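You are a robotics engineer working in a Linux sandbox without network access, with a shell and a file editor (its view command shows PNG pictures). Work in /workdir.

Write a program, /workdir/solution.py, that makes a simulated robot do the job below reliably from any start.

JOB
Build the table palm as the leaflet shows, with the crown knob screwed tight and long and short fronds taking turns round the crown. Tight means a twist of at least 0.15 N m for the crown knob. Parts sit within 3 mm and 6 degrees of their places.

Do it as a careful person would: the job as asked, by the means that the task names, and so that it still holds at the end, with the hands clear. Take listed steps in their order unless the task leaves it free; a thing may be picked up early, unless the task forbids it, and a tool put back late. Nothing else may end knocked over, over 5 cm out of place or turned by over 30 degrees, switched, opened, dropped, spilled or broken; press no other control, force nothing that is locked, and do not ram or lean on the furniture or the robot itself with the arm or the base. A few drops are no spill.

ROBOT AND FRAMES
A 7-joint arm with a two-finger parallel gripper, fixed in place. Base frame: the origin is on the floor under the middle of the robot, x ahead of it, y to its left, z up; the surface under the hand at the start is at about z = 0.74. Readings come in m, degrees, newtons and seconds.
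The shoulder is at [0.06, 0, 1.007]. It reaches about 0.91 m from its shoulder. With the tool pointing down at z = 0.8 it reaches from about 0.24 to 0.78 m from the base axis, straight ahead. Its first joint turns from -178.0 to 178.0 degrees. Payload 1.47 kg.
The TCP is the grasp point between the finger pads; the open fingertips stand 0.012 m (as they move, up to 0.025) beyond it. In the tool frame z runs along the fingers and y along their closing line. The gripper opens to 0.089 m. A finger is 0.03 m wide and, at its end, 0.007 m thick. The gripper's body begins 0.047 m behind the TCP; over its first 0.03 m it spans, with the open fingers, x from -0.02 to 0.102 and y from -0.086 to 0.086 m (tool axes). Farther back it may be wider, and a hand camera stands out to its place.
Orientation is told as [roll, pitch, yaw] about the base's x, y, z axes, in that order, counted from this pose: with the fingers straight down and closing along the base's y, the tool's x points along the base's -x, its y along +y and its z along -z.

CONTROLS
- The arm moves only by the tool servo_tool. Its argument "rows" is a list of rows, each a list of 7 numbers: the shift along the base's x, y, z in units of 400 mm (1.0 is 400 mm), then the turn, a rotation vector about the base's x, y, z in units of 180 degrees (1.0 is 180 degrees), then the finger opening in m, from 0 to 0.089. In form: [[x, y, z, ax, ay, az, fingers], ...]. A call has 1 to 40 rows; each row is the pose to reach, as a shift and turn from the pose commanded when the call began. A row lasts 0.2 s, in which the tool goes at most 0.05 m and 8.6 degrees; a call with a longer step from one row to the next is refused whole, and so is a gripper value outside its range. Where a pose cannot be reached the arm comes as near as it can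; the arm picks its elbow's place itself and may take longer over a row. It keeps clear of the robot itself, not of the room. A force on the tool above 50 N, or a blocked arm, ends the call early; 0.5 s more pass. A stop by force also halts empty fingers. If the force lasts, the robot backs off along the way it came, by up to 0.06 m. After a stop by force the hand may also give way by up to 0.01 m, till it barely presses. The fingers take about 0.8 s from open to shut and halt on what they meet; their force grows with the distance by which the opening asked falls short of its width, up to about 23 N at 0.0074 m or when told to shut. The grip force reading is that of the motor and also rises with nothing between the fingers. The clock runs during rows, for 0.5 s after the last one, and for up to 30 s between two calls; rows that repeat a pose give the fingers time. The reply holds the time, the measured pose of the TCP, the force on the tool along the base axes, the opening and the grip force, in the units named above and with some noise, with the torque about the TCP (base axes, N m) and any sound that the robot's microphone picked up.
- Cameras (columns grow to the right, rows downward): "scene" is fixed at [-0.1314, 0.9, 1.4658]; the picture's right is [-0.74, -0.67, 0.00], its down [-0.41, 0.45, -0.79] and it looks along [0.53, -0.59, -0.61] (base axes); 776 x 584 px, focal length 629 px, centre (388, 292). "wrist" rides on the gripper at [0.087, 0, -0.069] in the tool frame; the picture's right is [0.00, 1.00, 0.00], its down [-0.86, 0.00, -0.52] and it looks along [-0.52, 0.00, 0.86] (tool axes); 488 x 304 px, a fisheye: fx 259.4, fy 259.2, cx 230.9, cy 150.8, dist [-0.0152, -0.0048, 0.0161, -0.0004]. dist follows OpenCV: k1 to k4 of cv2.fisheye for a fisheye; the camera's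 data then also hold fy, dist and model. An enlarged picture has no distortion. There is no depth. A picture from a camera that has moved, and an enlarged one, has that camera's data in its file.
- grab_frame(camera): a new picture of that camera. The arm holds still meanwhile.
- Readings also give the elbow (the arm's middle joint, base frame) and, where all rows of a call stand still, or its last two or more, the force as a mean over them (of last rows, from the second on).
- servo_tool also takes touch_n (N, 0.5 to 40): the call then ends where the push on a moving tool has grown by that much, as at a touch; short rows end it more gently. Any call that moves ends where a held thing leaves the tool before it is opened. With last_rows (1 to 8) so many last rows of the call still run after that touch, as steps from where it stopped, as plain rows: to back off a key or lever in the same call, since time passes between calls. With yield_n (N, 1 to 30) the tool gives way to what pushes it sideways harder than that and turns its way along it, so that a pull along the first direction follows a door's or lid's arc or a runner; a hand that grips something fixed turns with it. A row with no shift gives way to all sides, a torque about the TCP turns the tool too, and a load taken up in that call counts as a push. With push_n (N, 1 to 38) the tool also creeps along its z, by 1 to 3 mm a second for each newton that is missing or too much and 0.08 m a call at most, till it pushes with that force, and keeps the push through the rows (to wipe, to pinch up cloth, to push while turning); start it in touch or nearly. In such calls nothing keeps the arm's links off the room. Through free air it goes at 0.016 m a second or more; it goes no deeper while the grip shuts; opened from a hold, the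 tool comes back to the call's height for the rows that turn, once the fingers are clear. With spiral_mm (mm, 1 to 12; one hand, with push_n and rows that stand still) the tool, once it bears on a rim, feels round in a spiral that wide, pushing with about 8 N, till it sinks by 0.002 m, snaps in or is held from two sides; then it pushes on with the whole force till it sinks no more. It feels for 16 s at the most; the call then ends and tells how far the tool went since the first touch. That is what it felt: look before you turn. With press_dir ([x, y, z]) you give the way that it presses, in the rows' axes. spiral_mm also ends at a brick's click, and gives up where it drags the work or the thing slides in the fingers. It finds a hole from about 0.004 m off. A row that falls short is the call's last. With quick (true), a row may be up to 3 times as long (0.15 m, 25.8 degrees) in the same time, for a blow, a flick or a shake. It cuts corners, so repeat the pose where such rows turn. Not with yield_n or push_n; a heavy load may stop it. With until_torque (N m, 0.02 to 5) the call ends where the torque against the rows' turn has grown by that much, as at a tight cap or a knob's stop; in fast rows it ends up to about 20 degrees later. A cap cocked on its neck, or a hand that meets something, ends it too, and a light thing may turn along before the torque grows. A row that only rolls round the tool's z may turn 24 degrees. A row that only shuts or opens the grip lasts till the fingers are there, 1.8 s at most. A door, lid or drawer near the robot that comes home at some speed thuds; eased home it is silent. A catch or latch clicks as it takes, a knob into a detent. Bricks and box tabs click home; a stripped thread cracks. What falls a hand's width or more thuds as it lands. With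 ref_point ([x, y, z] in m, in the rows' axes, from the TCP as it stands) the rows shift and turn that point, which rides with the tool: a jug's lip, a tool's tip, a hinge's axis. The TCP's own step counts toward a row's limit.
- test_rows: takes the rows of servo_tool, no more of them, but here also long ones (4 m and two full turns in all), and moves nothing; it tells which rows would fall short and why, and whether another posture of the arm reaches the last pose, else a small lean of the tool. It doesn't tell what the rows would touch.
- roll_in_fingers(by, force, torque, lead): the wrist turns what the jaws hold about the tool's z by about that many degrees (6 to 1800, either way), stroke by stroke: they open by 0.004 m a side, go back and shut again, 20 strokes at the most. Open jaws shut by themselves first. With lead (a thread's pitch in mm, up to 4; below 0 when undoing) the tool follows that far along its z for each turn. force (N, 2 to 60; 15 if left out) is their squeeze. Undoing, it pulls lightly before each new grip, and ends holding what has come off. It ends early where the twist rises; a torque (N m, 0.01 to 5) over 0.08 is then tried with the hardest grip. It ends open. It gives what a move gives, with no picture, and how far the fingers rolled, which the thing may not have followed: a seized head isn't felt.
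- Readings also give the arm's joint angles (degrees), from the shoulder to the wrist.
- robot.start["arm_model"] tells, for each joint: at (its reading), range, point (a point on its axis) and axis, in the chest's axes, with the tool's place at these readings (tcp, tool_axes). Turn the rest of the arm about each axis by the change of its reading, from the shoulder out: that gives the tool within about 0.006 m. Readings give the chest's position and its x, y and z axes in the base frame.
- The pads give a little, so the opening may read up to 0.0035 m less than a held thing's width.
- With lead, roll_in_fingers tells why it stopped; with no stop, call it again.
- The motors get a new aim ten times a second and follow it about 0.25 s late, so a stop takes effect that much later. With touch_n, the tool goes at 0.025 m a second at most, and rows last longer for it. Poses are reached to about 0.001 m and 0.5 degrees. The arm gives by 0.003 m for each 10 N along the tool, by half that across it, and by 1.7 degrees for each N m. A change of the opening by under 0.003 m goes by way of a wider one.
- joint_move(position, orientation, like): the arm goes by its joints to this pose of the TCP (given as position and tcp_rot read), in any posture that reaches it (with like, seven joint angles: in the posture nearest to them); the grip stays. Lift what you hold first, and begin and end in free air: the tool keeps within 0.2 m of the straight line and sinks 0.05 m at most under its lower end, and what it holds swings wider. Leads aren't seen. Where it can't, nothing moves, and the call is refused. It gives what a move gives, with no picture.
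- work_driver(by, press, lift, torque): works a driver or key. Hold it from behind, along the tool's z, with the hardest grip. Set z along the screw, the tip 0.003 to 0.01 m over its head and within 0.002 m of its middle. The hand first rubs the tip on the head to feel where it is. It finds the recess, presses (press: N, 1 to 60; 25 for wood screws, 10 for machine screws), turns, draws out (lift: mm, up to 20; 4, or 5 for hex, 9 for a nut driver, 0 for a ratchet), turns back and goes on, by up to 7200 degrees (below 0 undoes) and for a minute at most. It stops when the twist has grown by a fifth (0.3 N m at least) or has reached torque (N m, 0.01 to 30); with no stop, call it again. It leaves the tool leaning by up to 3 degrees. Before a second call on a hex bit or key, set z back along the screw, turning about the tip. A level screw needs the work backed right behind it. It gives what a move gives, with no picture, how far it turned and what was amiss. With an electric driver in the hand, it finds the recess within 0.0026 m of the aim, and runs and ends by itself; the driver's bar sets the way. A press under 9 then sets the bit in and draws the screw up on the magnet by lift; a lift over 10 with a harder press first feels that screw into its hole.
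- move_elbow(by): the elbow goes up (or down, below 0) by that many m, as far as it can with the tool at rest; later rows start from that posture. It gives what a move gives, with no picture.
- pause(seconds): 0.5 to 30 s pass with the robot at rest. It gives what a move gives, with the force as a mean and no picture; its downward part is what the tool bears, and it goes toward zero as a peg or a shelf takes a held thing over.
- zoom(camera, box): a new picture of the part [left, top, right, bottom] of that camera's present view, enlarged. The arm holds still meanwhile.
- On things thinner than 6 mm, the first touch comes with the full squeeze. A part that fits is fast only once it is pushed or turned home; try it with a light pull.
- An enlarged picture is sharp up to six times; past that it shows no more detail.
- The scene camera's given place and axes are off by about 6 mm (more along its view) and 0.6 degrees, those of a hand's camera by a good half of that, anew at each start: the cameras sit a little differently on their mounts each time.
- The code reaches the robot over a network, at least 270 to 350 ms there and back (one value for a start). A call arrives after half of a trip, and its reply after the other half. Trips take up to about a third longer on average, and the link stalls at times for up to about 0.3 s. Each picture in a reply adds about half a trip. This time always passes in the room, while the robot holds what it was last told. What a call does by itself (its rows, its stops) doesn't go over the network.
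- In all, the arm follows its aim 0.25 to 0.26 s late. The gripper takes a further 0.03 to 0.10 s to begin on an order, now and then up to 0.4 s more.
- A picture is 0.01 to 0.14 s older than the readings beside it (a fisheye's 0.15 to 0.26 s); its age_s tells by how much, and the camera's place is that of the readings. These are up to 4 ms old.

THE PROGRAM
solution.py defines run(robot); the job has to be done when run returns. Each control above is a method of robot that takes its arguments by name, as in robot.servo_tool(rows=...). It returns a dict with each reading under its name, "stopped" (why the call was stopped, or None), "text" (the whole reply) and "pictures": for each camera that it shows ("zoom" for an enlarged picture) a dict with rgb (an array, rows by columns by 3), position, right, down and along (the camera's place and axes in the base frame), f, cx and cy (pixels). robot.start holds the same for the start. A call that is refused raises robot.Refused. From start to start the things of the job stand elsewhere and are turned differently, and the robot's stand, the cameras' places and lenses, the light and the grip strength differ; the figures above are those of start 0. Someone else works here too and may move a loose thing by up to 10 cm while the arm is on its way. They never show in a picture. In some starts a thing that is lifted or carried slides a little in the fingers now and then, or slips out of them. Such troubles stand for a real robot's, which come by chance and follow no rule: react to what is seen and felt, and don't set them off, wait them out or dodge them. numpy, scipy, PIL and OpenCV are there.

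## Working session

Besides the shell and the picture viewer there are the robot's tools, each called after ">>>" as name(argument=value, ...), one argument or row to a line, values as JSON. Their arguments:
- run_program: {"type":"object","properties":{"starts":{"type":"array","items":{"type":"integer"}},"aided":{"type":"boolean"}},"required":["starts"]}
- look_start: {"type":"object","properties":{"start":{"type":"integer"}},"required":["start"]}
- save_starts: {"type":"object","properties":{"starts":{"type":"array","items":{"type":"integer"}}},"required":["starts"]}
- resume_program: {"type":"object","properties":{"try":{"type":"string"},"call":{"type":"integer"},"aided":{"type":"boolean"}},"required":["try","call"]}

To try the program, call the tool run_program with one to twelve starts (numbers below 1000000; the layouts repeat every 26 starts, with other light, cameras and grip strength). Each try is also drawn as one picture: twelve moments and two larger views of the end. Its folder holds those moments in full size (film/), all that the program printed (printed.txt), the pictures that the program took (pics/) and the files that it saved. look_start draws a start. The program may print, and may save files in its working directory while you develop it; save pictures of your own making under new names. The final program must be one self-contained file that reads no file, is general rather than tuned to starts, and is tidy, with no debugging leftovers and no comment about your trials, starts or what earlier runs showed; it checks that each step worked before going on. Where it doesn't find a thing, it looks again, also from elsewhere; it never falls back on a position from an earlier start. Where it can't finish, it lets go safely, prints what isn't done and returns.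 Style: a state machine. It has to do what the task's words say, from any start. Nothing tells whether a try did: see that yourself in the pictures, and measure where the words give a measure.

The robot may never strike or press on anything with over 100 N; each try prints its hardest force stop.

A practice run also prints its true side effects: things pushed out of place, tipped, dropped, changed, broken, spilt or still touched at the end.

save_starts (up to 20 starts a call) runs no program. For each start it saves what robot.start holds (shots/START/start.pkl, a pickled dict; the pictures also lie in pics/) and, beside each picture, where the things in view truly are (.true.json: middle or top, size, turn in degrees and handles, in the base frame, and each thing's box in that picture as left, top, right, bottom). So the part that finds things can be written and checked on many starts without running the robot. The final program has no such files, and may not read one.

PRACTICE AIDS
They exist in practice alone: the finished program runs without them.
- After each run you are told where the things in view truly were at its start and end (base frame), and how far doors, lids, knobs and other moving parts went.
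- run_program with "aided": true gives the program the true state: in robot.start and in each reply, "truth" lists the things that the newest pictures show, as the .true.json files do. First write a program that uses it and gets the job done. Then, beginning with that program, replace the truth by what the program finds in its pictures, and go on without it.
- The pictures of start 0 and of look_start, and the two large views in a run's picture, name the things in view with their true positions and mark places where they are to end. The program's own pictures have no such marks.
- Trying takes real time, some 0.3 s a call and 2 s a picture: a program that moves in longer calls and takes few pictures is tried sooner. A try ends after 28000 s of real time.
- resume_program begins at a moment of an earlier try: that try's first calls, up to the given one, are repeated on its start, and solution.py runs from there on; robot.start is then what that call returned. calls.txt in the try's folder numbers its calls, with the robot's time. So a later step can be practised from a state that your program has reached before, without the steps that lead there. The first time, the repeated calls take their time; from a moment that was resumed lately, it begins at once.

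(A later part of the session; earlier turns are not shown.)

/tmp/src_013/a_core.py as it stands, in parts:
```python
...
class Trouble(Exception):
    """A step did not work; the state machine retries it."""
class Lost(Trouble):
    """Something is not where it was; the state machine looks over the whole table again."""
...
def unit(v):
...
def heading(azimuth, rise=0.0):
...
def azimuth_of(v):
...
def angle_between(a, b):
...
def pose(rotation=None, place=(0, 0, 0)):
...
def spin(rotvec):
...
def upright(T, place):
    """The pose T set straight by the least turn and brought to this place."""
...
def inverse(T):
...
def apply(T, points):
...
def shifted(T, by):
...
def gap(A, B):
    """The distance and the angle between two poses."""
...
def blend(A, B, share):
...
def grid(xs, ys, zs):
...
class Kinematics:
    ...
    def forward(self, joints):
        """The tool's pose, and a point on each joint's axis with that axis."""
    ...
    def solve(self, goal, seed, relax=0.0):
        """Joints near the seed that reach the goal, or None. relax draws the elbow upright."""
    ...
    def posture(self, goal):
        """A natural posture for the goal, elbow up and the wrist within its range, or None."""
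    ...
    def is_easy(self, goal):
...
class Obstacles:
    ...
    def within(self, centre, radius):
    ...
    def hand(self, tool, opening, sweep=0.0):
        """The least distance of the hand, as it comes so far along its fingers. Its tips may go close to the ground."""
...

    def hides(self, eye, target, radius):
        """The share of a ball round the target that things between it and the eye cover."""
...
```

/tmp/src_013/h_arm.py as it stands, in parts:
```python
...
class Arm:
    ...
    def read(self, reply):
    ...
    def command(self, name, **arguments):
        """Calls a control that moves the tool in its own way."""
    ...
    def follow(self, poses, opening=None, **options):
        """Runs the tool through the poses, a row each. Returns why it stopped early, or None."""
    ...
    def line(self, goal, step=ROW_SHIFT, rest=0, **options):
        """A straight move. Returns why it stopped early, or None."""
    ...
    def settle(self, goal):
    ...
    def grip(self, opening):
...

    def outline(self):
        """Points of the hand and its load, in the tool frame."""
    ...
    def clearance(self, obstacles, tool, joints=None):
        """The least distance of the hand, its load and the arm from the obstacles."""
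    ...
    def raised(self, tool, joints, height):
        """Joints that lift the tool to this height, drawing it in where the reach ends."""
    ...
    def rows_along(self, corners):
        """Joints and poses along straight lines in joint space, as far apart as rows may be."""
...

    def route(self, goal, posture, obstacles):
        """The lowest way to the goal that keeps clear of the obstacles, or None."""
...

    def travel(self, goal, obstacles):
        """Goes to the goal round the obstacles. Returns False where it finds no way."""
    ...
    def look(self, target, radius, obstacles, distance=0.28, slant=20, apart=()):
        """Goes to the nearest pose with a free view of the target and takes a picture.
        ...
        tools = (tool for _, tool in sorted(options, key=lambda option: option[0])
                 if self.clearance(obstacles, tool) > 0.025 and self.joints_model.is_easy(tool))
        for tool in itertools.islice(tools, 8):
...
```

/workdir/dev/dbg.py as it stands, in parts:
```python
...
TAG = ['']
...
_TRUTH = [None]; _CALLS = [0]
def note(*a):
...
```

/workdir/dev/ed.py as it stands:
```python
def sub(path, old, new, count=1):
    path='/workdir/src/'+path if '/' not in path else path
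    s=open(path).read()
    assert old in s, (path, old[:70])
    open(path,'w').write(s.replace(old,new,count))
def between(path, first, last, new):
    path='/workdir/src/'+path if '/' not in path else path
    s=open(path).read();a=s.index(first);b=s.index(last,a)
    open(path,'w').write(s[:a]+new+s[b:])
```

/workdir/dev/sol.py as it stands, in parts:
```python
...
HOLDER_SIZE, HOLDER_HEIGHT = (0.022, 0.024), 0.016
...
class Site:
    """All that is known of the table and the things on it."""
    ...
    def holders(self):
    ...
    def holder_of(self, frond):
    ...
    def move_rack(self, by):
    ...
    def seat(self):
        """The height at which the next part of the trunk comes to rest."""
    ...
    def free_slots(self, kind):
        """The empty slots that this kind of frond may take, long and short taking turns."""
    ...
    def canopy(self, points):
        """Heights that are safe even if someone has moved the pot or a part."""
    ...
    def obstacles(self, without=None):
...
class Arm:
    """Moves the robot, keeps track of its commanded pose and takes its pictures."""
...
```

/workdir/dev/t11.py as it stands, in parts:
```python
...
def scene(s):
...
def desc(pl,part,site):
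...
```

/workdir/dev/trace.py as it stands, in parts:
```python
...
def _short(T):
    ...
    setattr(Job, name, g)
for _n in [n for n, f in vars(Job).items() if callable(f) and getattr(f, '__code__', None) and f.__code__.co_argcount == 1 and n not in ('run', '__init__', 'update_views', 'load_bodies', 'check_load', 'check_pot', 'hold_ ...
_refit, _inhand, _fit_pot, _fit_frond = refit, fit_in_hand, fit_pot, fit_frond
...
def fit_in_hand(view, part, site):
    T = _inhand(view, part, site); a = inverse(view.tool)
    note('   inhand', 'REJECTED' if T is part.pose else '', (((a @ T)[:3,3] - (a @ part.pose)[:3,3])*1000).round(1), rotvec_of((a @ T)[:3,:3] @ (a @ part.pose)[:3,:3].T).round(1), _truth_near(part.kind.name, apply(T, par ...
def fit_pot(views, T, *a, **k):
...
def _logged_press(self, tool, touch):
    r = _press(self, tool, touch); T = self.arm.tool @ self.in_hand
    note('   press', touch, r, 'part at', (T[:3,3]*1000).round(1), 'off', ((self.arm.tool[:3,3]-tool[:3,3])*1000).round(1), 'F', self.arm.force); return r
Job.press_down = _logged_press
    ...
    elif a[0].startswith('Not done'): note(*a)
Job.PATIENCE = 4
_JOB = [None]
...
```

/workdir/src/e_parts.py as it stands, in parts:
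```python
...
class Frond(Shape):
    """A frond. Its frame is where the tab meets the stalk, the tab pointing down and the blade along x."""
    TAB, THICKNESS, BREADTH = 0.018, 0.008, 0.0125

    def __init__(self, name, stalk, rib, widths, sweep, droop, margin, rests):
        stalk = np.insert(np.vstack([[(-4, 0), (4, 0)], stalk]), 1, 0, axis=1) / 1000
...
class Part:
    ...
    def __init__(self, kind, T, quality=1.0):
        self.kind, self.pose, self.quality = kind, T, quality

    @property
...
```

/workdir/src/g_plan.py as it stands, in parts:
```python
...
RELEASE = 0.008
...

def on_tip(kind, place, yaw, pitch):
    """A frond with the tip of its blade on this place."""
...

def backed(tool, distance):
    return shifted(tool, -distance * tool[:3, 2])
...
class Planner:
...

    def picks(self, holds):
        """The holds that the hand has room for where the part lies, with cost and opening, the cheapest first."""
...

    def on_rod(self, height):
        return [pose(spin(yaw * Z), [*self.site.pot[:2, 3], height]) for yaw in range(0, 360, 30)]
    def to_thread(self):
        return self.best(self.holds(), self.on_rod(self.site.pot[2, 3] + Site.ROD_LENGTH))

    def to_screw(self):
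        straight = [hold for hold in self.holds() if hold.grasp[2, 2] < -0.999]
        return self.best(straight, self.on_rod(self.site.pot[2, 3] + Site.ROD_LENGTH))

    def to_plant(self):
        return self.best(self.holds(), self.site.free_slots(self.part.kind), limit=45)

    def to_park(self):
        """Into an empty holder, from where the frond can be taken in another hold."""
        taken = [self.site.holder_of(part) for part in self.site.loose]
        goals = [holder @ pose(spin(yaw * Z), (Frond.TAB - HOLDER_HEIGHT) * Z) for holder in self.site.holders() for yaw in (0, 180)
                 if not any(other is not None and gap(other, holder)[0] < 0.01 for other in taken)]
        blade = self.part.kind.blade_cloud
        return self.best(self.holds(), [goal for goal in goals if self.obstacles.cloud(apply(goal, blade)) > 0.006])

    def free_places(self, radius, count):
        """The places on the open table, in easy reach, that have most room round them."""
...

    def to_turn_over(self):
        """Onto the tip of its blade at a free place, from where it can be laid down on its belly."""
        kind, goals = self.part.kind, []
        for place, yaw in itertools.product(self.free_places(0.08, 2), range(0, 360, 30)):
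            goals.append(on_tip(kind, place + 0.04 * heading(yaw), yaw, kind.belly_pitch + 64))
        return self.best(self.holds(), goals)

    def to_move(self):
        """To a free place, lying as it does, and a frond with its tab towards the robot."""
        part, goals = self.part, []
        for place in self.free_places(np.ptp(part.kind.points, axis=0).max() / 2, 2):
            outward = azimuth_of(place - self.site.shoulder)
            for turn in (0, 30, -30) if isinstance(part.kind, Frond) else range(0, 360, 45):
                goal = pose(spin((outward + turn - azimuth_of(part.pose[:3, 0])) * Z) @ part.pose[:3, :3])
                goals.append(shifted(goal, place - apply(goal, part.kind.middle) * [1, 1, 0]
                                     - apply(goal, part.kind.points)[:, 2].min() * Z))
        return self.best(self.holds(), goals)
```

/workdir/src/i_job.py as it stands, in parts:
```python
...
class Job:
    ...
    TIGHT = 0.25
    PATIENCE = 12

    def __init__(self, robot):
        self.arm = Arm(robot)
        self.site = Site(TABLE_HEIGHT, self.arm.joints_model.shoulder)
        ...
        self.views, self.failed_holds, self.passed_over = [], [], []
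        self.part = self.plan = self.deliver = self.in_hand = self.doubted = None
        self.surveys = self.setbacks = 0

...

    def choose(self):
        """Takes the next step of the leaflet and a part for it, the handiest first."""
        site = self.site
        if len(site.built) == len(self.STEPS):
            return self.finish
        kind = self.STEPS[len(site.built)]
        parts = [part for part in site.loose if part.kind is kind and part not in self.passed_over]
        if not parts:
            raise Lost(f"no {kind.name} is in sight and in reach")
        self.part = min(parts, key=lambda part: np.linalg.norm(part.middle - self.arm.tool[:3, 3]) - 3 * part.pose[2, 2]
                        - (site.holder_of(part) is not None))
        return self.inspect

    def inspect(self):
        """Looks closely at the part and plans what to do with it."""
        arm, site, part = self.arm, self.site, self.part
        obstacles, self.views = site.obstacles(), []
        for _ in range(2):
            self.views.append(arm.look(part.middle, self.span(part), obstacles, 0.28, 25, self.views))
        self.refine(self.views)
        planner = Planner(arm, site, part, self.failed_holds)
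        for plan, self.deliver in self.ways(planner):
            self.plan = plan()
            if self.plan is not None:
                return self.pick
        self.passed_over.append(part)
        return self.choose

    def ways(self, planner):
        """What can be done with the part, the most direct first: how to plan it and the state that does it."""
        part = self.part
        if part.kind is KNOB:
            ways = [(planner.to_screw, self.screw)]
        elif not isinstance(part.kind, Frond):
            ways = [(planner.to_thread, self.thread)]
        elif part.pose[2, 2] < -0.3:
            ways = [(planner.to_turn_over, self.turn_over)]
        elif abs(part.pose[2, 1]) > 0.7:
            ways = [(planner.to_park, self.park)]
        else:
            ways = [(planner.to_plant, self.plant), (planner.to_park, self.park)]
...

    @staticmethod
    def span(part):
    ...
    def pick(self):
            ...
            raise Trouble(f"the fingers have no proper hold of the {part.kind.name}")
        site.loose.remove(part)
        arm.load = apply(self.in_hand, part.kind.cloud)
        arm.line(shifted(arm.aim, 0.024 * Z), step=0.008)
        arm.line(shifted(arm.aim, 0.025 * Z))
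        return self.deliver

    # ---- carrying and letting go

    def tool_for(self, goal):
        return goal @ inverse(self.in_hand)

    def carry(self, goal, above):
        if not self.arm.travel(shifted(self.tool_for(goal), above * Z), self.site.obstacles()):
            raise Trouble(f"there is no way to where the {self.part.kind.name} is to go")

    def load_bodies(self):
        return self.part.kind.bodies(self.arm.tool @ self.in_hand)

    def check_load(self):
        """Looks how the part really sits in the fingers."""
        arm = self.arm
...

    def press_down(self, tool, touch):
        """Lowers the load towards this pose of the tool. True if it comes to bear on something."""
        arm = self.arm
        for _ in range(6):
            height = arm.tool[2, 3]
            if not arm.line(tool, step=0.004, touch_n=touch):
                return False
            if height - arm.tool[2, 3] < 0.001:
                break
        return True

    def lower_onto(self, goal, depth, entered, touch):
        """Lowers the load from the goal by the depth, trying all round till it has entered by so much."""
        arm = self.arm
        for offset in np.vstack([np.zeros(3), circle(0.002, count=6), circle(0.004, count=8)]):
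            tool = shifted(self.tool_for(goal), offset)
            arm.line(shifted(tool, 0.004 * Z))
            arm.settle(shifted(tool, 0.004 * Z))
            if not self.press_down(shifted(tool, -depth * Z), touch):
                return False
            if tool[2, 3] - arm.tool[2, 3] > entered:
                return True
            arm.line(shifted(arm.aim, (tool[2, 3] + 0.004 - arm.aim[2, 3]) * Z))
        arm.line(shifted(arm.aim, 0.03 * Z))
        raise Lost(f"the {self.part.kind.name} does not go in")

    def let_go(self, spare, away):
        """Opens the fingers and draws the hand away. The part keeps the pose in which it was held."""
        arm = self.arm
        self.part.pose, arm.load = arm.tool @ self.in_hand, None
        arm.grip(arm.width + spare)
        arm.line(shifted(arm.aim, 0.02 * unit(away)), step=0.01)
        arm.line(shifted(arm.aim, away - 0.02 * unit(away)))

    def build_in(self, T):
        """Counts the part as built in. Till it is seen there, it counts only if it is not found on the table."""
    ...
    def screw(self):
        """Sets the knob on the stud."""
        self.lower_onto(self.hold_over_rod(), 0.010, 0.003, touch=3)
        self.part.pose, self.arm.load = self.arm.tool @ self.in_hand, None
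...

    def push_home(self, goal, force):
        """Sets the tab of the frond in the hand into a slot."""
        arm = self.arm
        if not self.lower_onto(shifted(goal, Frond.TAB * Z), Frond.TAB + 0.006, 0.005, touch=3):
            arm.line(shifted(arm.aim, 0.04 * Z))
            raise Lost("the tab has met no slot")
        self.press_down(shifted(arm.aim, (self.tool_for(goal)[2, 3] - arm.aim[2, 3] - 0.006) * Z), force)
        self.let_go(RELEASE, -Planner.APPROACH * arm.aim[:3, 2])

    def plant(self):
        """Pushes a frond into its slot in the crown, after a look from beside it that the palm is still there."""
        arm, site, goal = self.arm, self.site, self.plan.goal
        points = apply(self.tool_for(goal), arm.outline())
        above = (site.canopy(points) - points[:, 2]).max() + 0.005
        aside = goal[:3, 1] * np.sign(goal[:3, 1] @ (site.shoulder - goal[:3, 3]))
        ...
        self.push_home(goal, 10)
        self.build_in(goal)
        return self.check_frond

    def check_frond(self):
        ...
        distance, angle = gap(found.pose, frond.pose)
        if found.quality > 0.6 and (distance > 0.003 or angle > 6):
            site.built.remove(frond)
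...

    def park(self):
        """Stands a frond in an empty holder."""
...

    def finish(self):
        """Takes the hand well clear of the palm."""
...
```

```bash
cd /workdir; export OMP_NUM_THREADS=1; cat > /tmp/e3.py <<'E'
from ed import *
# ---- core
sub('a_core.py','''    def hides(self''','''    def way_out(self, place):
        """The level direction that leads away from what stands higher than this place."""
        offsets = place - self.points
        return unit(offsets[(offsets[:, 2] < -0.04) & (np.linalg.norm(offsets[:, :2], axis=1) < 0.2)].sum(0) * [1, 1, 0])

    def hides(self''')
# ---- arm
between('h_arm.py','    def route(self','    def travel(self','''    def ways(self, now, goal, posture, obstacles):
        """Ways to the goal as corners in joint space: first those high enough even if things were moved, the low ones first."""
        def is_high(joints):
            points = apply(self.joints_model.forward(joints)[0], self.outline())
            return (points[:, 2] > obstacles.canopy(points)).all()

        wariness = (False,) if gap(self.aim, goal)[0] < 0.05 else (True, False)
        for aside, wary in itertools.product((0, 0.04, 0.09), wariness):
            tools = [shifted(T, aside * obstacles.way_out(T[:3, 3])) for T in (self.aim, goal)]
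            low = [self.joints_model.solve(T, joints) for T, joints in zip(tools, (now, posture))]
            for height in (0, 0.89, 0.94, 1.0, 1.04, 1.08, 1.13, 1.2):
                high = [None if joints is None else self.raised(T, joints, height) for T, joints in zip(tools, low)]
                if all(joints is not None for joints in high) and (not wary or all(map(is_high, np.linspace(*high, 9)))):
                    yield [now, low[0], *high, low[1], posture]

    def route(self, goal, posture, obstacles):
        """The first way to the goal that keeps well clear of the obstacles, else the one with most room, else None."""
        now = self.joints_model.solve(self.aim, self.joints)
        ends = [(T, self.clearance(obstacles, T)) for T in (self.aim, goal)]

        def room(joints, tool):
            need = min([0.025] + [clear - 0.002 + 0.15 * gap(T, tool)[0] for T, clear in ends])
            return 1 + (self.clearance(obstacles, tool, joints) - need) / max(need, 0.005)

        best, most = None, 0.2
        for corners in self.ways(self.joints if now is None else now, goal, posture, obstacles):
            path = self.rows_along(corners)
            halves = [((a[0] + b[0]) / 2, blend(a[1], b[1], 0.5)) for a, b in zip(path, path[1:])]
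            least = np.inf
            for point in path + halves:
                least = min(least, room(*point))
                if least <= most:
                    break
            else:
                best, most = [tool for _, tool in path] + [goal], least
            if most >= 1:
                break
        return best

''')
sub('h_arm.py','''                 if self.clearance(obstacles, tool) > 0.025 and self.joints_model.is_easy(tool))''',
'''                 if all(self.clearance(obstacles, shifted(tool, rise * Z)) > 0.025 for rise in (0, 0.05, 0.1, 0.15))
                 and self.joints_model.is_easy(tool))''')
sub('h_arm.py','''    def outline(self):''','''    def ease_grip(self):
        """Holds on so lightly that the load can turn between the pads."""
        self.grip(self.width - 0.0015)

    def weight(self):
        """What the hand bears."""
        self.command("pause", seconds=1.5)
        return -self.force[2]

    def outline(self):''')
# ---- planner
sub('g_plan.py','''def backed(tool''','''def laying_down(kind, hold, goal, press=0.0):
    """Tool poses that swing a frond from the tip of its blade down onto its belly, while it turns between the pads."""
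    start, on_pads = goal @ hold.grasp, apply(inverse(hold.grasp), hold.pivot)
    yaw, pitch = azimuth_of(goal[:3, 1]) - 90, np.degrees(np.arctan2(-goal[2, 0], goal[2, 2]))
    tip = apply(goal, kind.tip) * [1, 1, 0] + apply(goal, kind.blade_cloud)[:, 2].min() * Z
    rising = unit(np.cross(start[:3, 2], -Z)) * max(angle_between(start[:3, 2], -Z) - 25, 0)
    path = []
    for share in np.linspace(0, 1, 21):
        pivot = apply(on_tip(kind, tip, yaw, pitch + share * (kind.belly_pitch + 5 - pitch)), hold.pivot)
        turn = spin(share ** 1.5 * rising) @ start[:3, :3]
        path.append(pose(turn, pivot + press * unit(tip - pivot) - turn @ on_pads))
    return path


def backed(tool''')
between('g_plan.py','    def picks(self','    def on_rod(self','''    @functools.cached_property
    def picks(self):
        """The holds that the hand has room for where the part lies, with cost and opening, the cheapest first."""
        around, picks = self.obstacles.within(self.part.middle, 0.3), []
        for hold in self.holds():
            tool = self.part.pose @ hold.grasp
            if tool[2, 2] > -0.4:
                continue
            cost = hold.cost + 10 * sum(gap(tool, other)[0] < 0.015 and gap(tool, other)[1] < 25 for other in self.failed)
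            wide = tightness(around.hand(tool, hold.width + 0.016, self.APPROACH))
            narrow = np.inf if wide < 3 else 3 + tightness(around.hand(tool, hold.width + 0.009, self.APPROACH))
            if min(wide, narrow) < np.inf:
                picks.append((cost + min(wide, narrow), hold.width + (0.016 if wide <= narrow else 0.009), hold))
        return sorted(picks, key=lambda pick: pick[0])

    def holds(self):
        kind = self.part.kind
        if isinstance(kind, Frond):
            return flank_holds(kind) if abs(self.part.pose[2, 1]) < 0.7 else edge_holds(kind)
        return upright_holds(kind)

    def best(self, goals, picks=None, limit=np.inf, steepest=72, onward=lambda hold, goal: []):
        """The cheapest plan that brings the part to one of the goals, or None. onward gives the tool's poses from there on."""
        def crowding(around, hold, goal):
            cost = 0.0
            for tool, spare in itertools.product([goal @ hold.grasp] + onward(hold, goal), (RELEASE, 0)):
                cost = max(cost, tightness(around.hand(tool, hold.width + spare, self.APPROACH)))
                if cost == np.inf:
                    break
            return cost

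        surroundings = [self.obstacles.within(goal[:3, 3], 0.28) for goal in goals]
        best, tried = None, 0
        for cost, opening, hold in self.picks if picks is None else picks:
            if cost >= limit or tried > 400:
                break
            ends = [(crowding(around, hold, goal), goal) for goal, around in zip(goals, surroundings)
                    if angle_between((goal @ hold.grasp)[:3, 2], -Z) < steepest]
            ends = sorted((end for end in ends if cost + end[0] < limit), key=lambda end: end[0])
            if not ends:
                continue
            tool = self.part.pose @ hold.grasp
            cost += self.effort(tool, backed(tool, self.APPROACH))
            tried += 1
            for extra, goal in ends:
                if cost + extra < limit - 1:
                    end = goal @ hold.grasp
                    total = cost + extra + self.effort(end, shifted(end, 0.06 * Z), *onward(hold, goal))
                    tried += 1
                    if total < limit:
                        best, limit = Plan(hold, opening, goal, total), total
        return best

''')
sub('g_plan.py','self.best(self.holds(), self.on_rod(','self.best(self.on_rod(')
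sub('g_plan.py','''        straight = [hold for hold in self.holds() if hold.grasp[2, 2] < -0.999]
        return self.best(straight, self.on_rod(self.site.pot[2, 3] + Site.ROD_LENGTH))''','''        straight = [pick for pick in self.picks if pick[2].grasp[2, 2] < -0.999]
        return self.best(self.on_rod(self.site.pot[2, 3] + Site.ROD_LENGTH), straight)''')
sub('g_plan.py','self.best(self.holds(), self.site.free_slots','self.best(self.site.free_slots')
between('g_plan.py','        taken = [self.site.holder_of','    def free_places','''        taken = [self.site.holder_of(part) for part in self.site.loose]
        goals = [parked(holder, yaw) for holder in self.site.holders() for yaw in (0, 180)
                 if not any(other is not None and gap(other, holder)[0] < 0.01 for other in taken)]
        blade = self.part.kind.blade_cloud
        return self.best([goal for goal in goals if self.obstacles.cloud(apply(goal, blade)) > 0.006])

''')
sub('g_plan.py','''def on_tip(kind''','''def parked(holder, yaw):
    """A frond as it stands in this holder."""
    return holder @ pose(spin(yaw * Z), (Frond.TAB - HOLDER_HEIGHT) * Z)


def on_tip(kind''')
s=open('/workdir/src/g_plan.py').read();a=s.index('    def to_turn_over')
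open('/workdir/src/g_plan.py','w').write(s[:a]+'''    def to_turn_over(self):
        """Onto the tip of its blade at a free place, best leaning a little to the side of its belly."""
        kind, places = self.part.kind, self.free_places(0.08, 3)
        x, _, z = kind.tip - (kind.heel + kind.neck) / 2
        for lean, limit in ((-14, 18), (-4, 24), (6, 35), (16, np.inf)):
            goals = [on_tip(kind, place + 0.06 * heading(yaw), yaw, 90 + np.degrees(np.arctan2(z, x)) + lean)
                     for place in places for yaw in range(0, 360, 30)]
            plan = self.best(goals, self.picks[:150], limit, 88, lambda hold, goal: laying_down(kind, hold, goal)[10::10])
            if plan is not None:
                return plan
        return None

    def to_move(self, picks=None):
        """To a free place, lying as it does. A frond lies with its tab towards the robot, and on its belly if it stood."""
        kind, lying, goals = self.part.kind, self.part.pose[:3, :3], []
        if isinstance(kind, Frond) and lying[2, 2] > 0.9:
            lying = spin(kind.belly_pitch * Y)
        for place in self.free_places(np.ptp(kind.points, axis=0).max() / 2, 3):
            outward = azimuth_of(place - self.site.shoulder)
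            for turn in (0, 30, -30) if isinstance(kind, Frond) else range(0, 360, 45):
                goal = pose(spin((outward + turn - azimuth_of(lying[:, 0])) * Z) @ lying)
                goals.append(shifted(goal, place - apply(goal, kind.middle) * [1, 1, 0] - apply(goal, kind.points)[:, 2].min() * Z))
        return self.best(goals, picks)
''')
sub('e_parts.py','''    TAB, THICKNESS, BREADTH = 0.018, 0.008, 0.0125
''','''    TAB, THICKNESS, BREADTH = 0.018, 0.008, 0.0125
    SAG = pose(spin(3.3 * Y), [0.001, 0, 0.0015])
''')
# ---- job
sub('i_job.py','''    PATIENCE = 12
''','''    PATIENCE = 12
    SEARCH = sorted((offset for offset in 0.0022 * grid(range(-2, 3), range(-2, 3), [0]) if np.linalg.norm(offset) < 0.005),
                    key=lambda offset: np.linalg.norm(offset * [1, 1.3, 0]))
''')
sub('i_job.py','self.in_hand = self.doubted = None\n        self.surveys','self.in_hand = self.origin = self.doubted = None\n        self.surveys')
between('i_job.py','    def choose(self','    @staticmethod','''    def choose(self):
        """Takes the next step of the leaflet and a part for it, the handiest first."""
        site = self.site
        if len(site.built) == len(self.STEPS):
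            return self.finish
        kind = self.STEPS[len(site.built)]
        parts = [part for part in site.loose if part.kind is kind and self.passed_over.count(part) < 2]
        if not parts:
            raise Lost(f"no {kind.name} is in sight and in reach")
        self.part = min(parts, key=lambda part: np.linalg.norm(part.middle - self.arm.tool[:3, 3]) - 3 * part.pose[2, 2]
                        - (site.holder_of(part) is not None) + 10 * self.passed_over.count(part))
        return self.inspect

    def inspect(self):
        """Looks closely at the part and plans what to do with it."""
        arm, site, part = self.arm, self.site, self.part
        obstacles, self.views = site.obstacles(), []
        for _ in range(2):
            self.views.append(arm.look(part.middle, self.span(part), obstacles, 0.28, 25, self.views))
        self.refine(self.views)
        for plan, self.deliver in self.ways(Planner(arm, site, part, self.failed_holds)):
            self.plan = plan()
            if self.plan is not None:
                return self.inspect_holder if self.deliver == self.park else self.pick
        self.passed_over.append(part)
        return self.choose

    def ways(self, planner):
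        """What can be done with the part, the most direct first: how to plan it and the state that does it.

        A part that only needs more room waits till the others of its kind have had their turn.
        """
        part, detours = self.part, [] if self.part.moved else [(planner.to_move, self.set_down)]
        if part.kind is KNOB:
            way = planner.to_screw, self.screw
        elif not isinstance(part.kind, Frond):
            way = planner.to_thread, self.thread
        elif part.pose[2, 2] < -0.3:
            way = planner.to_turn_over, self.turn_over
        elif abs(part.pose[2, 1]) > 0.7:
            way = planner.to_park, self.park
        else:
            way = planner.to_plant, self.plant
            detours.insert(0, (planner.to_park, self.park))
        waits = part not in self.passed_over and sum(other.kind is part.kind for other in self.site.loose) > 1
        return [way] if waits else [way] + detours

    def inspect_holder(self):
        """Finds the holder that the frond is to stand in, as the rack is light and may have shifted."""
        arm, site, views = self.arm, self.site, []
        holder = site.holder_of(Part(self.part.kind, self.plan.goal))
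        for _ in range(2):
            views.append(arm.look(holder[:3, 3], 0.04, site.obstacles(), 0.24, 16, views))
        found = fit_holder(views, holder, site)
        if found is None:
            raise Lost("the holder is not where it was")
        site.move_rack(found[:3, 3] - holder[:3, 3])
        self.plan.goal = shifted(self.plan.goal, found[:3, 3] - holder[:3, 3])
        return self.pick

''')
sub('e_parts.py','''        self.kind, self.pose, self.quality = kind, T, quality
''','''        self.kind, self.pose, self.quality, self.moved = kind, T, quality, False
''')
between('i_job.py','        site.loose.remove(part)\n        arm.load','    # ---- carrying and','''        site.loose.remove(part)
        arm.load, self.origin = apply(self.in_hand, part.kind.cloud), part.pose
        return self.lift

    def lift(self):
        """Lifts the part. A frond in a holder is set straight first, and put back if the rack comes along."""
        arm, holder = self.arm, self.site.holder_of(self.part)
        if holder is not None:
            held = arm.tool @ self.in_hand
            arm.line(self.tool_for(upright(held, apply(held, -Frond.TAB / 2 * Z) + Frond.TAB / 2 * Z)))
        low = arm.aim.copy()
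        arm.line(shifted(low, 0.024 * Z), step=0.006)
        if holder is not None and arm.weight() > 0.7:
            arm.line(low, step=0.004)
            self.let_go(RELEASE, -Planner.APPROACH * low[:3, 2])
            raise Lost("the frond sticks in its holder")
        arm.line(shifted(arm.aim, 0.025 * Z))
        return self.deliver

''')
between('i_job.py','    def press_down(self','    def let_go(self','''    def press_down(self, tool, touch):
        """Lowers the load towards this pose of the tool till it bears on something."""
        arm = self.arm
        for _ in range(6):
            height = arm.tool[2, 3]
            if not arm.line(tool, step=0.004, touch_n=touch) or height - arm.tool[2, 3] < 0.001:
                break

    def lower_onto(self, goal, depth, entered, touch):
        """Lowers the load from the goal by the depth, trying all round till it enters. Returns how far it went.

        It has entered where it goes deeper than was to be expected of a miss, or than it did elsewhere.
        """
        arm, reached = self.arm, []

        def probe(offset):
            tool = shifted(self.tool_for(goal), offset @ spin(azimuth_of(goal[:3, 0]) * Z).T)
            height = tool[2, 3] + max(0.012, 0.004 - min(reached, default=0))
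            if reached:
                arm.line(shifted(arm.aim, (height - arm.aim[2, 3]) * Z), step=0.008)
            arm.line(shifted(tool, (height - tool[2, 3]) * Z))
            arm.settle(shifted(tool, (height - tool[2, 3]) * Z))
            self.press_down(shifted(tool, -depth * Z), touch)
            return tool[2, 3] - arm.tool[2, 3]

        for offset in self.SEARCH:
            reached.append(probe(offset))
            if reached[-1] > min(entered, min(reached) + entered + 0.002):
                return reached[-1]
            if max(reached) > min(reached) + entered + 0.002:
                return probe(self.SEARCH[np.argmax(reached)])
        arm.line(shifted(arm.aim, 0.03 * Z))
        raise Lost(f"the {self.part.kind.name} does not go in")

''')
sub('i_job.py','self.lower_onto(self.hold_over_rod(), 0.010, 0.003, touch=3)','''if self.lower_onto(self.hold_over_rod(), 0.014, 0.002, touch=3) > 0.012:
            self.arm.line(shifted(self.arm.aim, 0.04 * Z))
            raise Lost("the knob has met no stud")''')
between('i_job.py','    def push_home(self','    def plant(self','''    def push_home(self, goal, force):
        """Sets the tab of the frond in the hand into a slot. Where it binds, it may turn in the fingers."""
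        arm = self.arm
        if self.lower_onto(shifted(goal, Frond.TAB * Z), Frond.TAB + 0.007, 0.005, touch=3) > Frond.TAB + 0.005:
            arm.line(shifted(arm.aim, 0.04 * Z))
            raise Lost("the tab has met no slot")
        beyond = shifted(arm.aim, (self.tool_for(goal)[2, 3] - arm.aim[2, 3] - 0.006) * Z)
        self.press_down(beyond, force)
        if arm.tool[2, 3] - self.tool_for(goal)[2, 3] > 0.003:
            arm.ease_grip()
            self.press_down(beyond, force / 2)
        self.let_go(RELEASE, -Planner.APPROACH * arm.aim[:3, 2])

''')
sub('i_job.py','''        self.build_in(goal)
        return self.check_frond''','''        self.build_in(goal @ Frond.SAG)
        return self.check_frond''')
sub('i_job.py','(distance > 0.003 or angle > 6)','(distance > 0.0023 or angle > 3.5)')
between('i_job.py','    def park(self','    def finish(self','''    def leave_loose(self):
        """Counts the part among the loose ones again. Too many such detours end the job."""
        self.site.loose.append(self.part)
        self.setbacks += 1
        if self.setbacks > self.PATIENCE:
            return self.give_up
        return self.survey if self.must_look else self.inspect

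    def park(self):
        """Stands a frond in an empty holder."""
        self.carry(self.plan.goal, 0.05)
        self.check_load()
        self.push_home(self.plan.goal, 5)
        self.part.pose = self.plan.goal
        return self.leave_loose

    def set_down(self):
        arm, tool = self.arm, self.tool_for(self.plan.goal)
        self.carry(self.plan.goal, 0.04)
        arm.line(shifted(tool, 0.014 * Z))
        self.press_down(shifted(tool, -0.006 * Z), touch=2)
        self.let_go(0.012, -Planner.APPROACH * arm.aim[:3, 2])
        self.part.moved = True
        return self.leave_loose

    def turn_over(self):
        """Stands a frond on the tip of its blade and lets it swing in a light grip till it lies on its belly."""
        arm, kind, hold, goal = self.arm, self.part.kind, self.plan.hold, self.plan.goal
        self.carry(goal, 0.04)
        arm.line(shifted(goal @ hold.grasp, 0.014 * Z))
        self.press_down(shifted(goal @ hold.grasp, -0.006 * Z), touch=2)
        arm.ease_grip()
        path = laying_down(kind, hold, goal, press=0.002)
        higher = (arm.tool[2, 3] - (goal @ hold.grasp)[2, 3]) * Z
        arm.follow([shifted(tool, share * higher) for tool, share in zip(path, np.linspace(1, 0, len(path)))])
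        self.let_go(0.012, Planner.APPROACH * Z)
        self.part.pose = on_tip(kind, apply(goal, kind.tip) * [1, 1, 0] + apply(goal, kind.blade_cloud)[:, 2].min() * Z,
                                azimuth_of(goal[:3, 1]) - 90, kind.belly_pitch)
        return self.leave_loose

    # ---- when something has gone wrong, and the end

    def recover(self):
        """Puts back what the hand holds, or elsewhere if that has failed, then goes on from the survey or the next part."""
        arm, site = self.arm, self.site
        self.must_look |= self.doubted is not None
        if arm.load is None:
            return self.survey if self.must_look else self.choose
        origin, self.origin = self.origin, None
        if origin is not None and origin[2, 3] < site.table + 0.1:
            holder = site.holder_of(self.part)
            if holder is None:
                self.plan.goal = origin
                return self.set_down
            self.plan.goal = upright(origin, apply(origin, -Frond.TAB / 2 * Z) + Frond.TAB / 2 * Z)
            return self.park
        plan = Planner(arm, site, self.part, []).to_move([(0, self.plan.opening, self.plan.hold)])
        if plan is None:
            raise Trouble(f"there is no place for the {self.part.kind.name}")
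        self.plan = plan
        return self.set_down

''')
E
PYTHONPATH=dev python /tmp/e3.py; python dev/build.py; cd dev; cat > r10.py <<'E'
from t11 import *
for s in map(int,sys.argv[1:]):
    site,arm,V,st=scene(s)
    for kind in TRUNK+[KNOB]:
        site.loose.remove(next(p for p in site.loose if p.kind is kind));site.built.append(Part(kind,pose(None,[*site.pot[:2,3],site.seat()])))
    for p in [p for p in site.loose if p.kind is LONG and p.pose[2,2]>0][:3]:
        site.loose.remove(p);site.built.append(Part(LONG,site.free_slots(LONG)[0]))
    for part in site.loose:
        if part.pose[2,2]<-0.3:
            t=time.time();P=Planner(arm,site,part,[]);pl=P.to_turn_over()
            print(s,desc(pl,part,site),len(P.picks),f'{time.time()-t:.0f}s')
            if pl:
                g=pl.goal;path=laying_down(part.kind,pl.hold,g)
                print('  pitch',np.degrees(np.arctan2(-g[2,0],g[2,2])).round(),'at',g[:3,3],'yaw',round(azimuth_of(g[:3,1])-90),'pivot',pl.hold.pivot*1000,apply(inverse(pl.hold.grasp),pl.hold.pivot)*1000,[ (round(angle_between(T[:3,2],-Z)),round(T[2,3]-.74,3),round(P.obstacles.hand(T,.016),3)) for T in path[::5]],max(gap(a,b)[1] for a,b in zip(path,path[1:])))
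                print('  ',[arm.joints_model.posture(T).round() for T in path[::10]])
E
python r10.py 0 2 6 > a.txt & python r10.py 9 10 > b.txt; wait; cat a.txt b.txt | sed 's/np.float..//g'
```

```text
2216 lines
0 c5 tilt19/85 o16 tip(12,0,16) camin zx-0.0 161 26s
  pitch 95.0 at [0.4301 0.368  0.8735] yaw -30 pivot [7.5538 0.     9.4538] [ 4.9462  0.     18.3338] [(85, (0.122), 0.03), (78, (0.12), 0.03), (64, (0.108), 0.03), (46, (0.085), 0.03), (25, (0.054), (0.027))] 4.464913478652674
   [array([ 78.,  41.,  -5., 107., -74.,  91., 148.]), array([ 81.,  33.,  -4., 108., -59.,  79., 141.]), array([ 71.,  24.,  -4., 117., -33.,  47., 121.])]
2 c8 tilt35/85 o16 tip(16,0,16) camin zx0.3 231 6s
  pitch 75.0 at [0.4068 0.294  0.8659] yaw -30 pivot [7.5538 0.     9.4538] [ 5.6979  0.     15.8399] [(85, (0.117), 0.03), (78, (0.107), 0.03), (64, (0.093), 0.03), (46, (0.074), 0.03), (25, (0.052), (0.024))] 4.464913478652184
   [array([ 73.,  32.,  -1., 124., -76.,  91., 157.]), array([ 75.,  23.,  -1., 127., -65.,  74., 149.]), array([ 61.,  13.,  -2., 135., -41.,  39., 123.])]
6 c11 tilt58/65 o16 tip(16,0,9) camout zx0.6 122 1s
  pitch 75.0 at [ 0.4852 -0.2925  0.8579] yaw 30 pivot [5.4556 0.     7.9389] [-7.3954  0.     17.2893] [(65, (0.115), 0.03), (60, (0.105), 0.03), (51, (0.089), 0.03), (39, (0.068), 0.03), (25, (0.043), (0.024))] 2.9838227337897276
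   [array([-60.,  24.,   2., 123.,  76.,  68.,  37.]), array([-62.,  21.,   3., 124.,  65.,  58.,  43.]), array([-55.,  20.,   5., 127.,  41.,  37.,  65.])]
9 c11 tilt19/85 o16 tip(12,0,16) camout zx-0.0 135 29s
  pitch 95.0 at [ 0.4562 -0.3393  0.8655] yaw 0 pivot [7.5538 0.     9.4538] [-4.9462  0.     18.3338] [(85, (0.114), (0.016)), (78, (0.112), (0.024)), (64, (0.1), 0.03), (46, (0.077), 0.03), (25, (0.046), (0.027))] 4.464913478652674
   [array([-60.,  25.,  -6., 137., 113.,  80.,  17.]), array([-64.,  11.,  -5., 143.,  98.,  58.,  28.]), array([-57.,  10.,   3., 143.,  59.,  23.,  72.])]
10 c16 tilt36/85 o16 tip(20,0,16) camin zx0.3 184 3s
  pitch 75.0 at [0.4332 0.443  0.8659] yaw 0 pivot [ 9.2325  0.     10.6658] [ 7.8239  0.     16.3558] [(85, (0.113), 0.03), (78, (0.104), 0.03), (64, (0.091), 0.03), (46, (0.073), 0.03), (25, (0.052), (0.024))] 4.464913478652347
   [array([  76.,   35.,   -4.,  119., -103.,   77.,  155.]), array([ 76.,  26.,  -4., 123., -89.,  58., 145.]), array([ 68.,  23.,  -7., 123., -43.,  29.,  98.])]
```

```bash
cd /workdir; export OMP_NUM_THREADS=1; cat > /tmp/e4.py <<'E'
from ed import *
sub('g_plan.py','def laying_down(kind, hold, goal, press=0.0):','def laying_down(kind, hold, goal, shares, press=0.0):')
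sub('g_plan.py','    for share in np.linspace(0, 1, 21):\n        pivot','    for share in shares:\n        pivot')
sub('g_plan.py','lambda hold, goal: laying_down(kind, hold, goal)[10::10]','lambda hold, goal: laying_down(kind, hold, goal, (0.5, 1))')
between('g_plan.py','        def crowding','        surroundings =','''        def crowding(around, tools):
            cost = 0.0
            for tool, spare in itertools.product(tools, (RELEASE, 0)):
                if cost < np.inf:
                    cost = max(cost, tightness(around.hand(tool, hold.width + spare, self.APPROACH)))
            return cost

''')
between('g_plan.py','            ends = [(crowding','        return best\n','''            ends = [(crowding(around, [goal @ hold.grasp]), goal, around) for goal, around in zip(goals, surroundings)
                    if angle_between((goal @ hold.grasp)[:3, 2], -Z) < steepest]
            ends = sorted((end for end in ends if cost + end[0] < limit), key=lambda end: end[0])
            if not ends:
                continue
            tool = self.part.pose @ hold.grasp
            cost += self.effort(tool, backed(tool, self.APPROACH))
            tried += 1
            for extra, goal, around in ends:
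                if cost + extra < limit - 1:
                    end, later = goal @ hold.grasp, onward(hold, goal)
                    total = cost + max(extra, crowding(around, later)) + self.effort(end, shifted(end, 0.06 * Z), *later)
                    tried += 1
                    if total < limit:
                        best, limit = Plan(hold, opening, goal, total), total
''')
sub('i_job.py','''        path = laying_down(kind, hold, goal, press=0.002)
        higher = (arm.tool[2, 3] - (goal @ hold.grasp)[2, 3]) * Z
        arm.follow([shifted(tool, share * higher) for tool, share in zip(path, np.linspace(1, 0, len(path)))])
''','''        shares, higher = np.linspace(0, 1, 25), (arm.tool[2, 3] - (goal @ hold.grasp)[2, 3]) * Z
        path = laying_down(kind, hold, goal, shares, press=0.002)
        arm.follow([shifted(tool, (1 - share) * higher) for tool, share in zip(path, shares)])
''')
sub('/workdir/dev/trace.py',"'check_pot', 'hold_over_rod')]","'check_pot', 'hold_over_rod', 'leave_loose')]")
sub('/workdir/dev/trace.py',"note('   press', touch, r, 'part at'","note('   press', touch, 'part at'")
sub('/workdir/dev/trace.py',"Job.PATIENCE = 4","""_fit_holder, _weight, _ease = fit_holder, Arm.weight, Arm.ease_grip
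def fit_holder(views, holder, site):
    r = _fit_holder(views, holder, site); note('   holder', None if r is None else ((r[:3,3]-holder[:3,3])*1000).round(1)); return r
def _w(self):
    r = _weight(self); note('   weight', round(r, 2)); return r
def _e(self):
    w = self.width; _ease(self); note('   ease', w, self.width, self.reply['grasp_force'], self.force)
Arm.weight, Arm.ease_grip = _w, _e
Job.PATIENCE = 7""")
sub('/workdir/dev/trace.py',"    note('   inhand', 'REJECTED' if T is part.pose else ''","    note('   inhand', 'prior', _truth_near(part.kind.name, part.middle), 'KEPT' if T is part.pose else ''")
sub('/workdir/dev/r10.py','laying_down(part.kind,pl.hold,g)','laying_down(part.kind,pl.hold,g,np.linspace(0,1,21))')
E
PYTHONPATH=dev python /tmp/e4.py; python dev/build.py; cd dev; python r10.py 0 2 6 > a.txt & python r10.py 9 10 > b.txt; wait; cat a.txt b.txt | grep -v "^ "
cat > x_fronds.py <<'E'
# ---- harness: only the frond detours
Job.PATIENCE = 9
def _choose(self):
    site = self.site
    parts = [p for p in site.loose if isinstance(p.kind, Frond) and site.holder_of(p) is None and self.passed_over.count(p) < 2 and (p.pose[2, 2] < 0.8 or p.moved)]
    if not parts or self.arm.reply['time'] > 700: return self.finish
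    self.part = min(parts, key=lambda p: p.pose[2, 2]); note('>> choose', self.part.kind.name, _short(self.part.pose))
    return self.inspect
_choose.__name__ = 'choose'; Job.choose = _choose
Planner.to_plant = lambda self: None
_insp = Job.inspect
def _inspect(self):
    if self.site.holder_of(self.part) is not None and getattr(self, 'again', 0) >= 1:
        vs = []
        for _ in range(2): vs.append(self.arm.look(self.part.middle, self.span(self.part), self.site.obstacles(), 0.28, 25, vs))
        self.refine(vs); return self.choose
    if self.site.holder_of(self.part) is not None: self.again = 1
    self.passed_over = [p for p in self.passed_over if p is not self.part] + [self.part]
    return _insp(self)
_inspect.__name__ = 'inspect'; Job.inspect = _inspect
_follow = Arm.follow
def _f(self, poses, *a, **k):
    if TAG[0] == 'turn_over' and len(poses) == 25:
        for i in range(0, 25, 5):
            r = _follow(self, poses[i:i + 5], *a, **k)
            self.robot.zoom(camera='scene', box=_scene_box(self))
            t = min([t for t in _TRUTH[0] if 'frond' in t['name']], key=lambda t: np.linalg.norm(self.tool[:3, 3] - t['centre']), default=None)
            note('   swing', self.force, self.reply['moment'], self.width, self.reply['grasp_force'], 'off', ((self.tool[:3,3]-poses[i+4][:3,3])*1000).round(1), t and (t['centre'], t['tilt']))
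        return r
    return _follow(self, poses, *a, **k)
def _scene_box(arm):
    c = arm.robot.start['pictures']['scene']; d = arm.tool[:3, 3] - 0.02 * Z - c['position']
    u, v = c['f'] * (d @ c['right']) / (d @ c['along']) + c['cx'], c['f'] * (d @ c['down']) / (d @ c['along']) + c['cy']
    u, v = np.clip(u, 81, 690), np.clip(v, 61, 520)
    return [int(u - 80), int(v - 60), int(u + 80), int(v + 60)]
Arm.follow = _f
E
cd ..; python dev/build.py dev/dbg.py dev/trace.py dev/x_fronds.py
```

```text
2215 lines
0 c5 tilt19/85 o16 tip(12,0,16) camin zx-0.0 161 12s
2 c8 tilt35/85 o16 tip(16,0,16) camin zx0.3 231 3s
6 c11 tilt58/65 o16 tip(16,0,9) camout zx0.6 122 1s
9 c11 tilt19/85 o16 tip(12,0,16) camout zx-0.0 135 11s
10 c16 tilt36/85 o16 tip(20,0,16) camin zx0.3 184 2s
2371 lines
```

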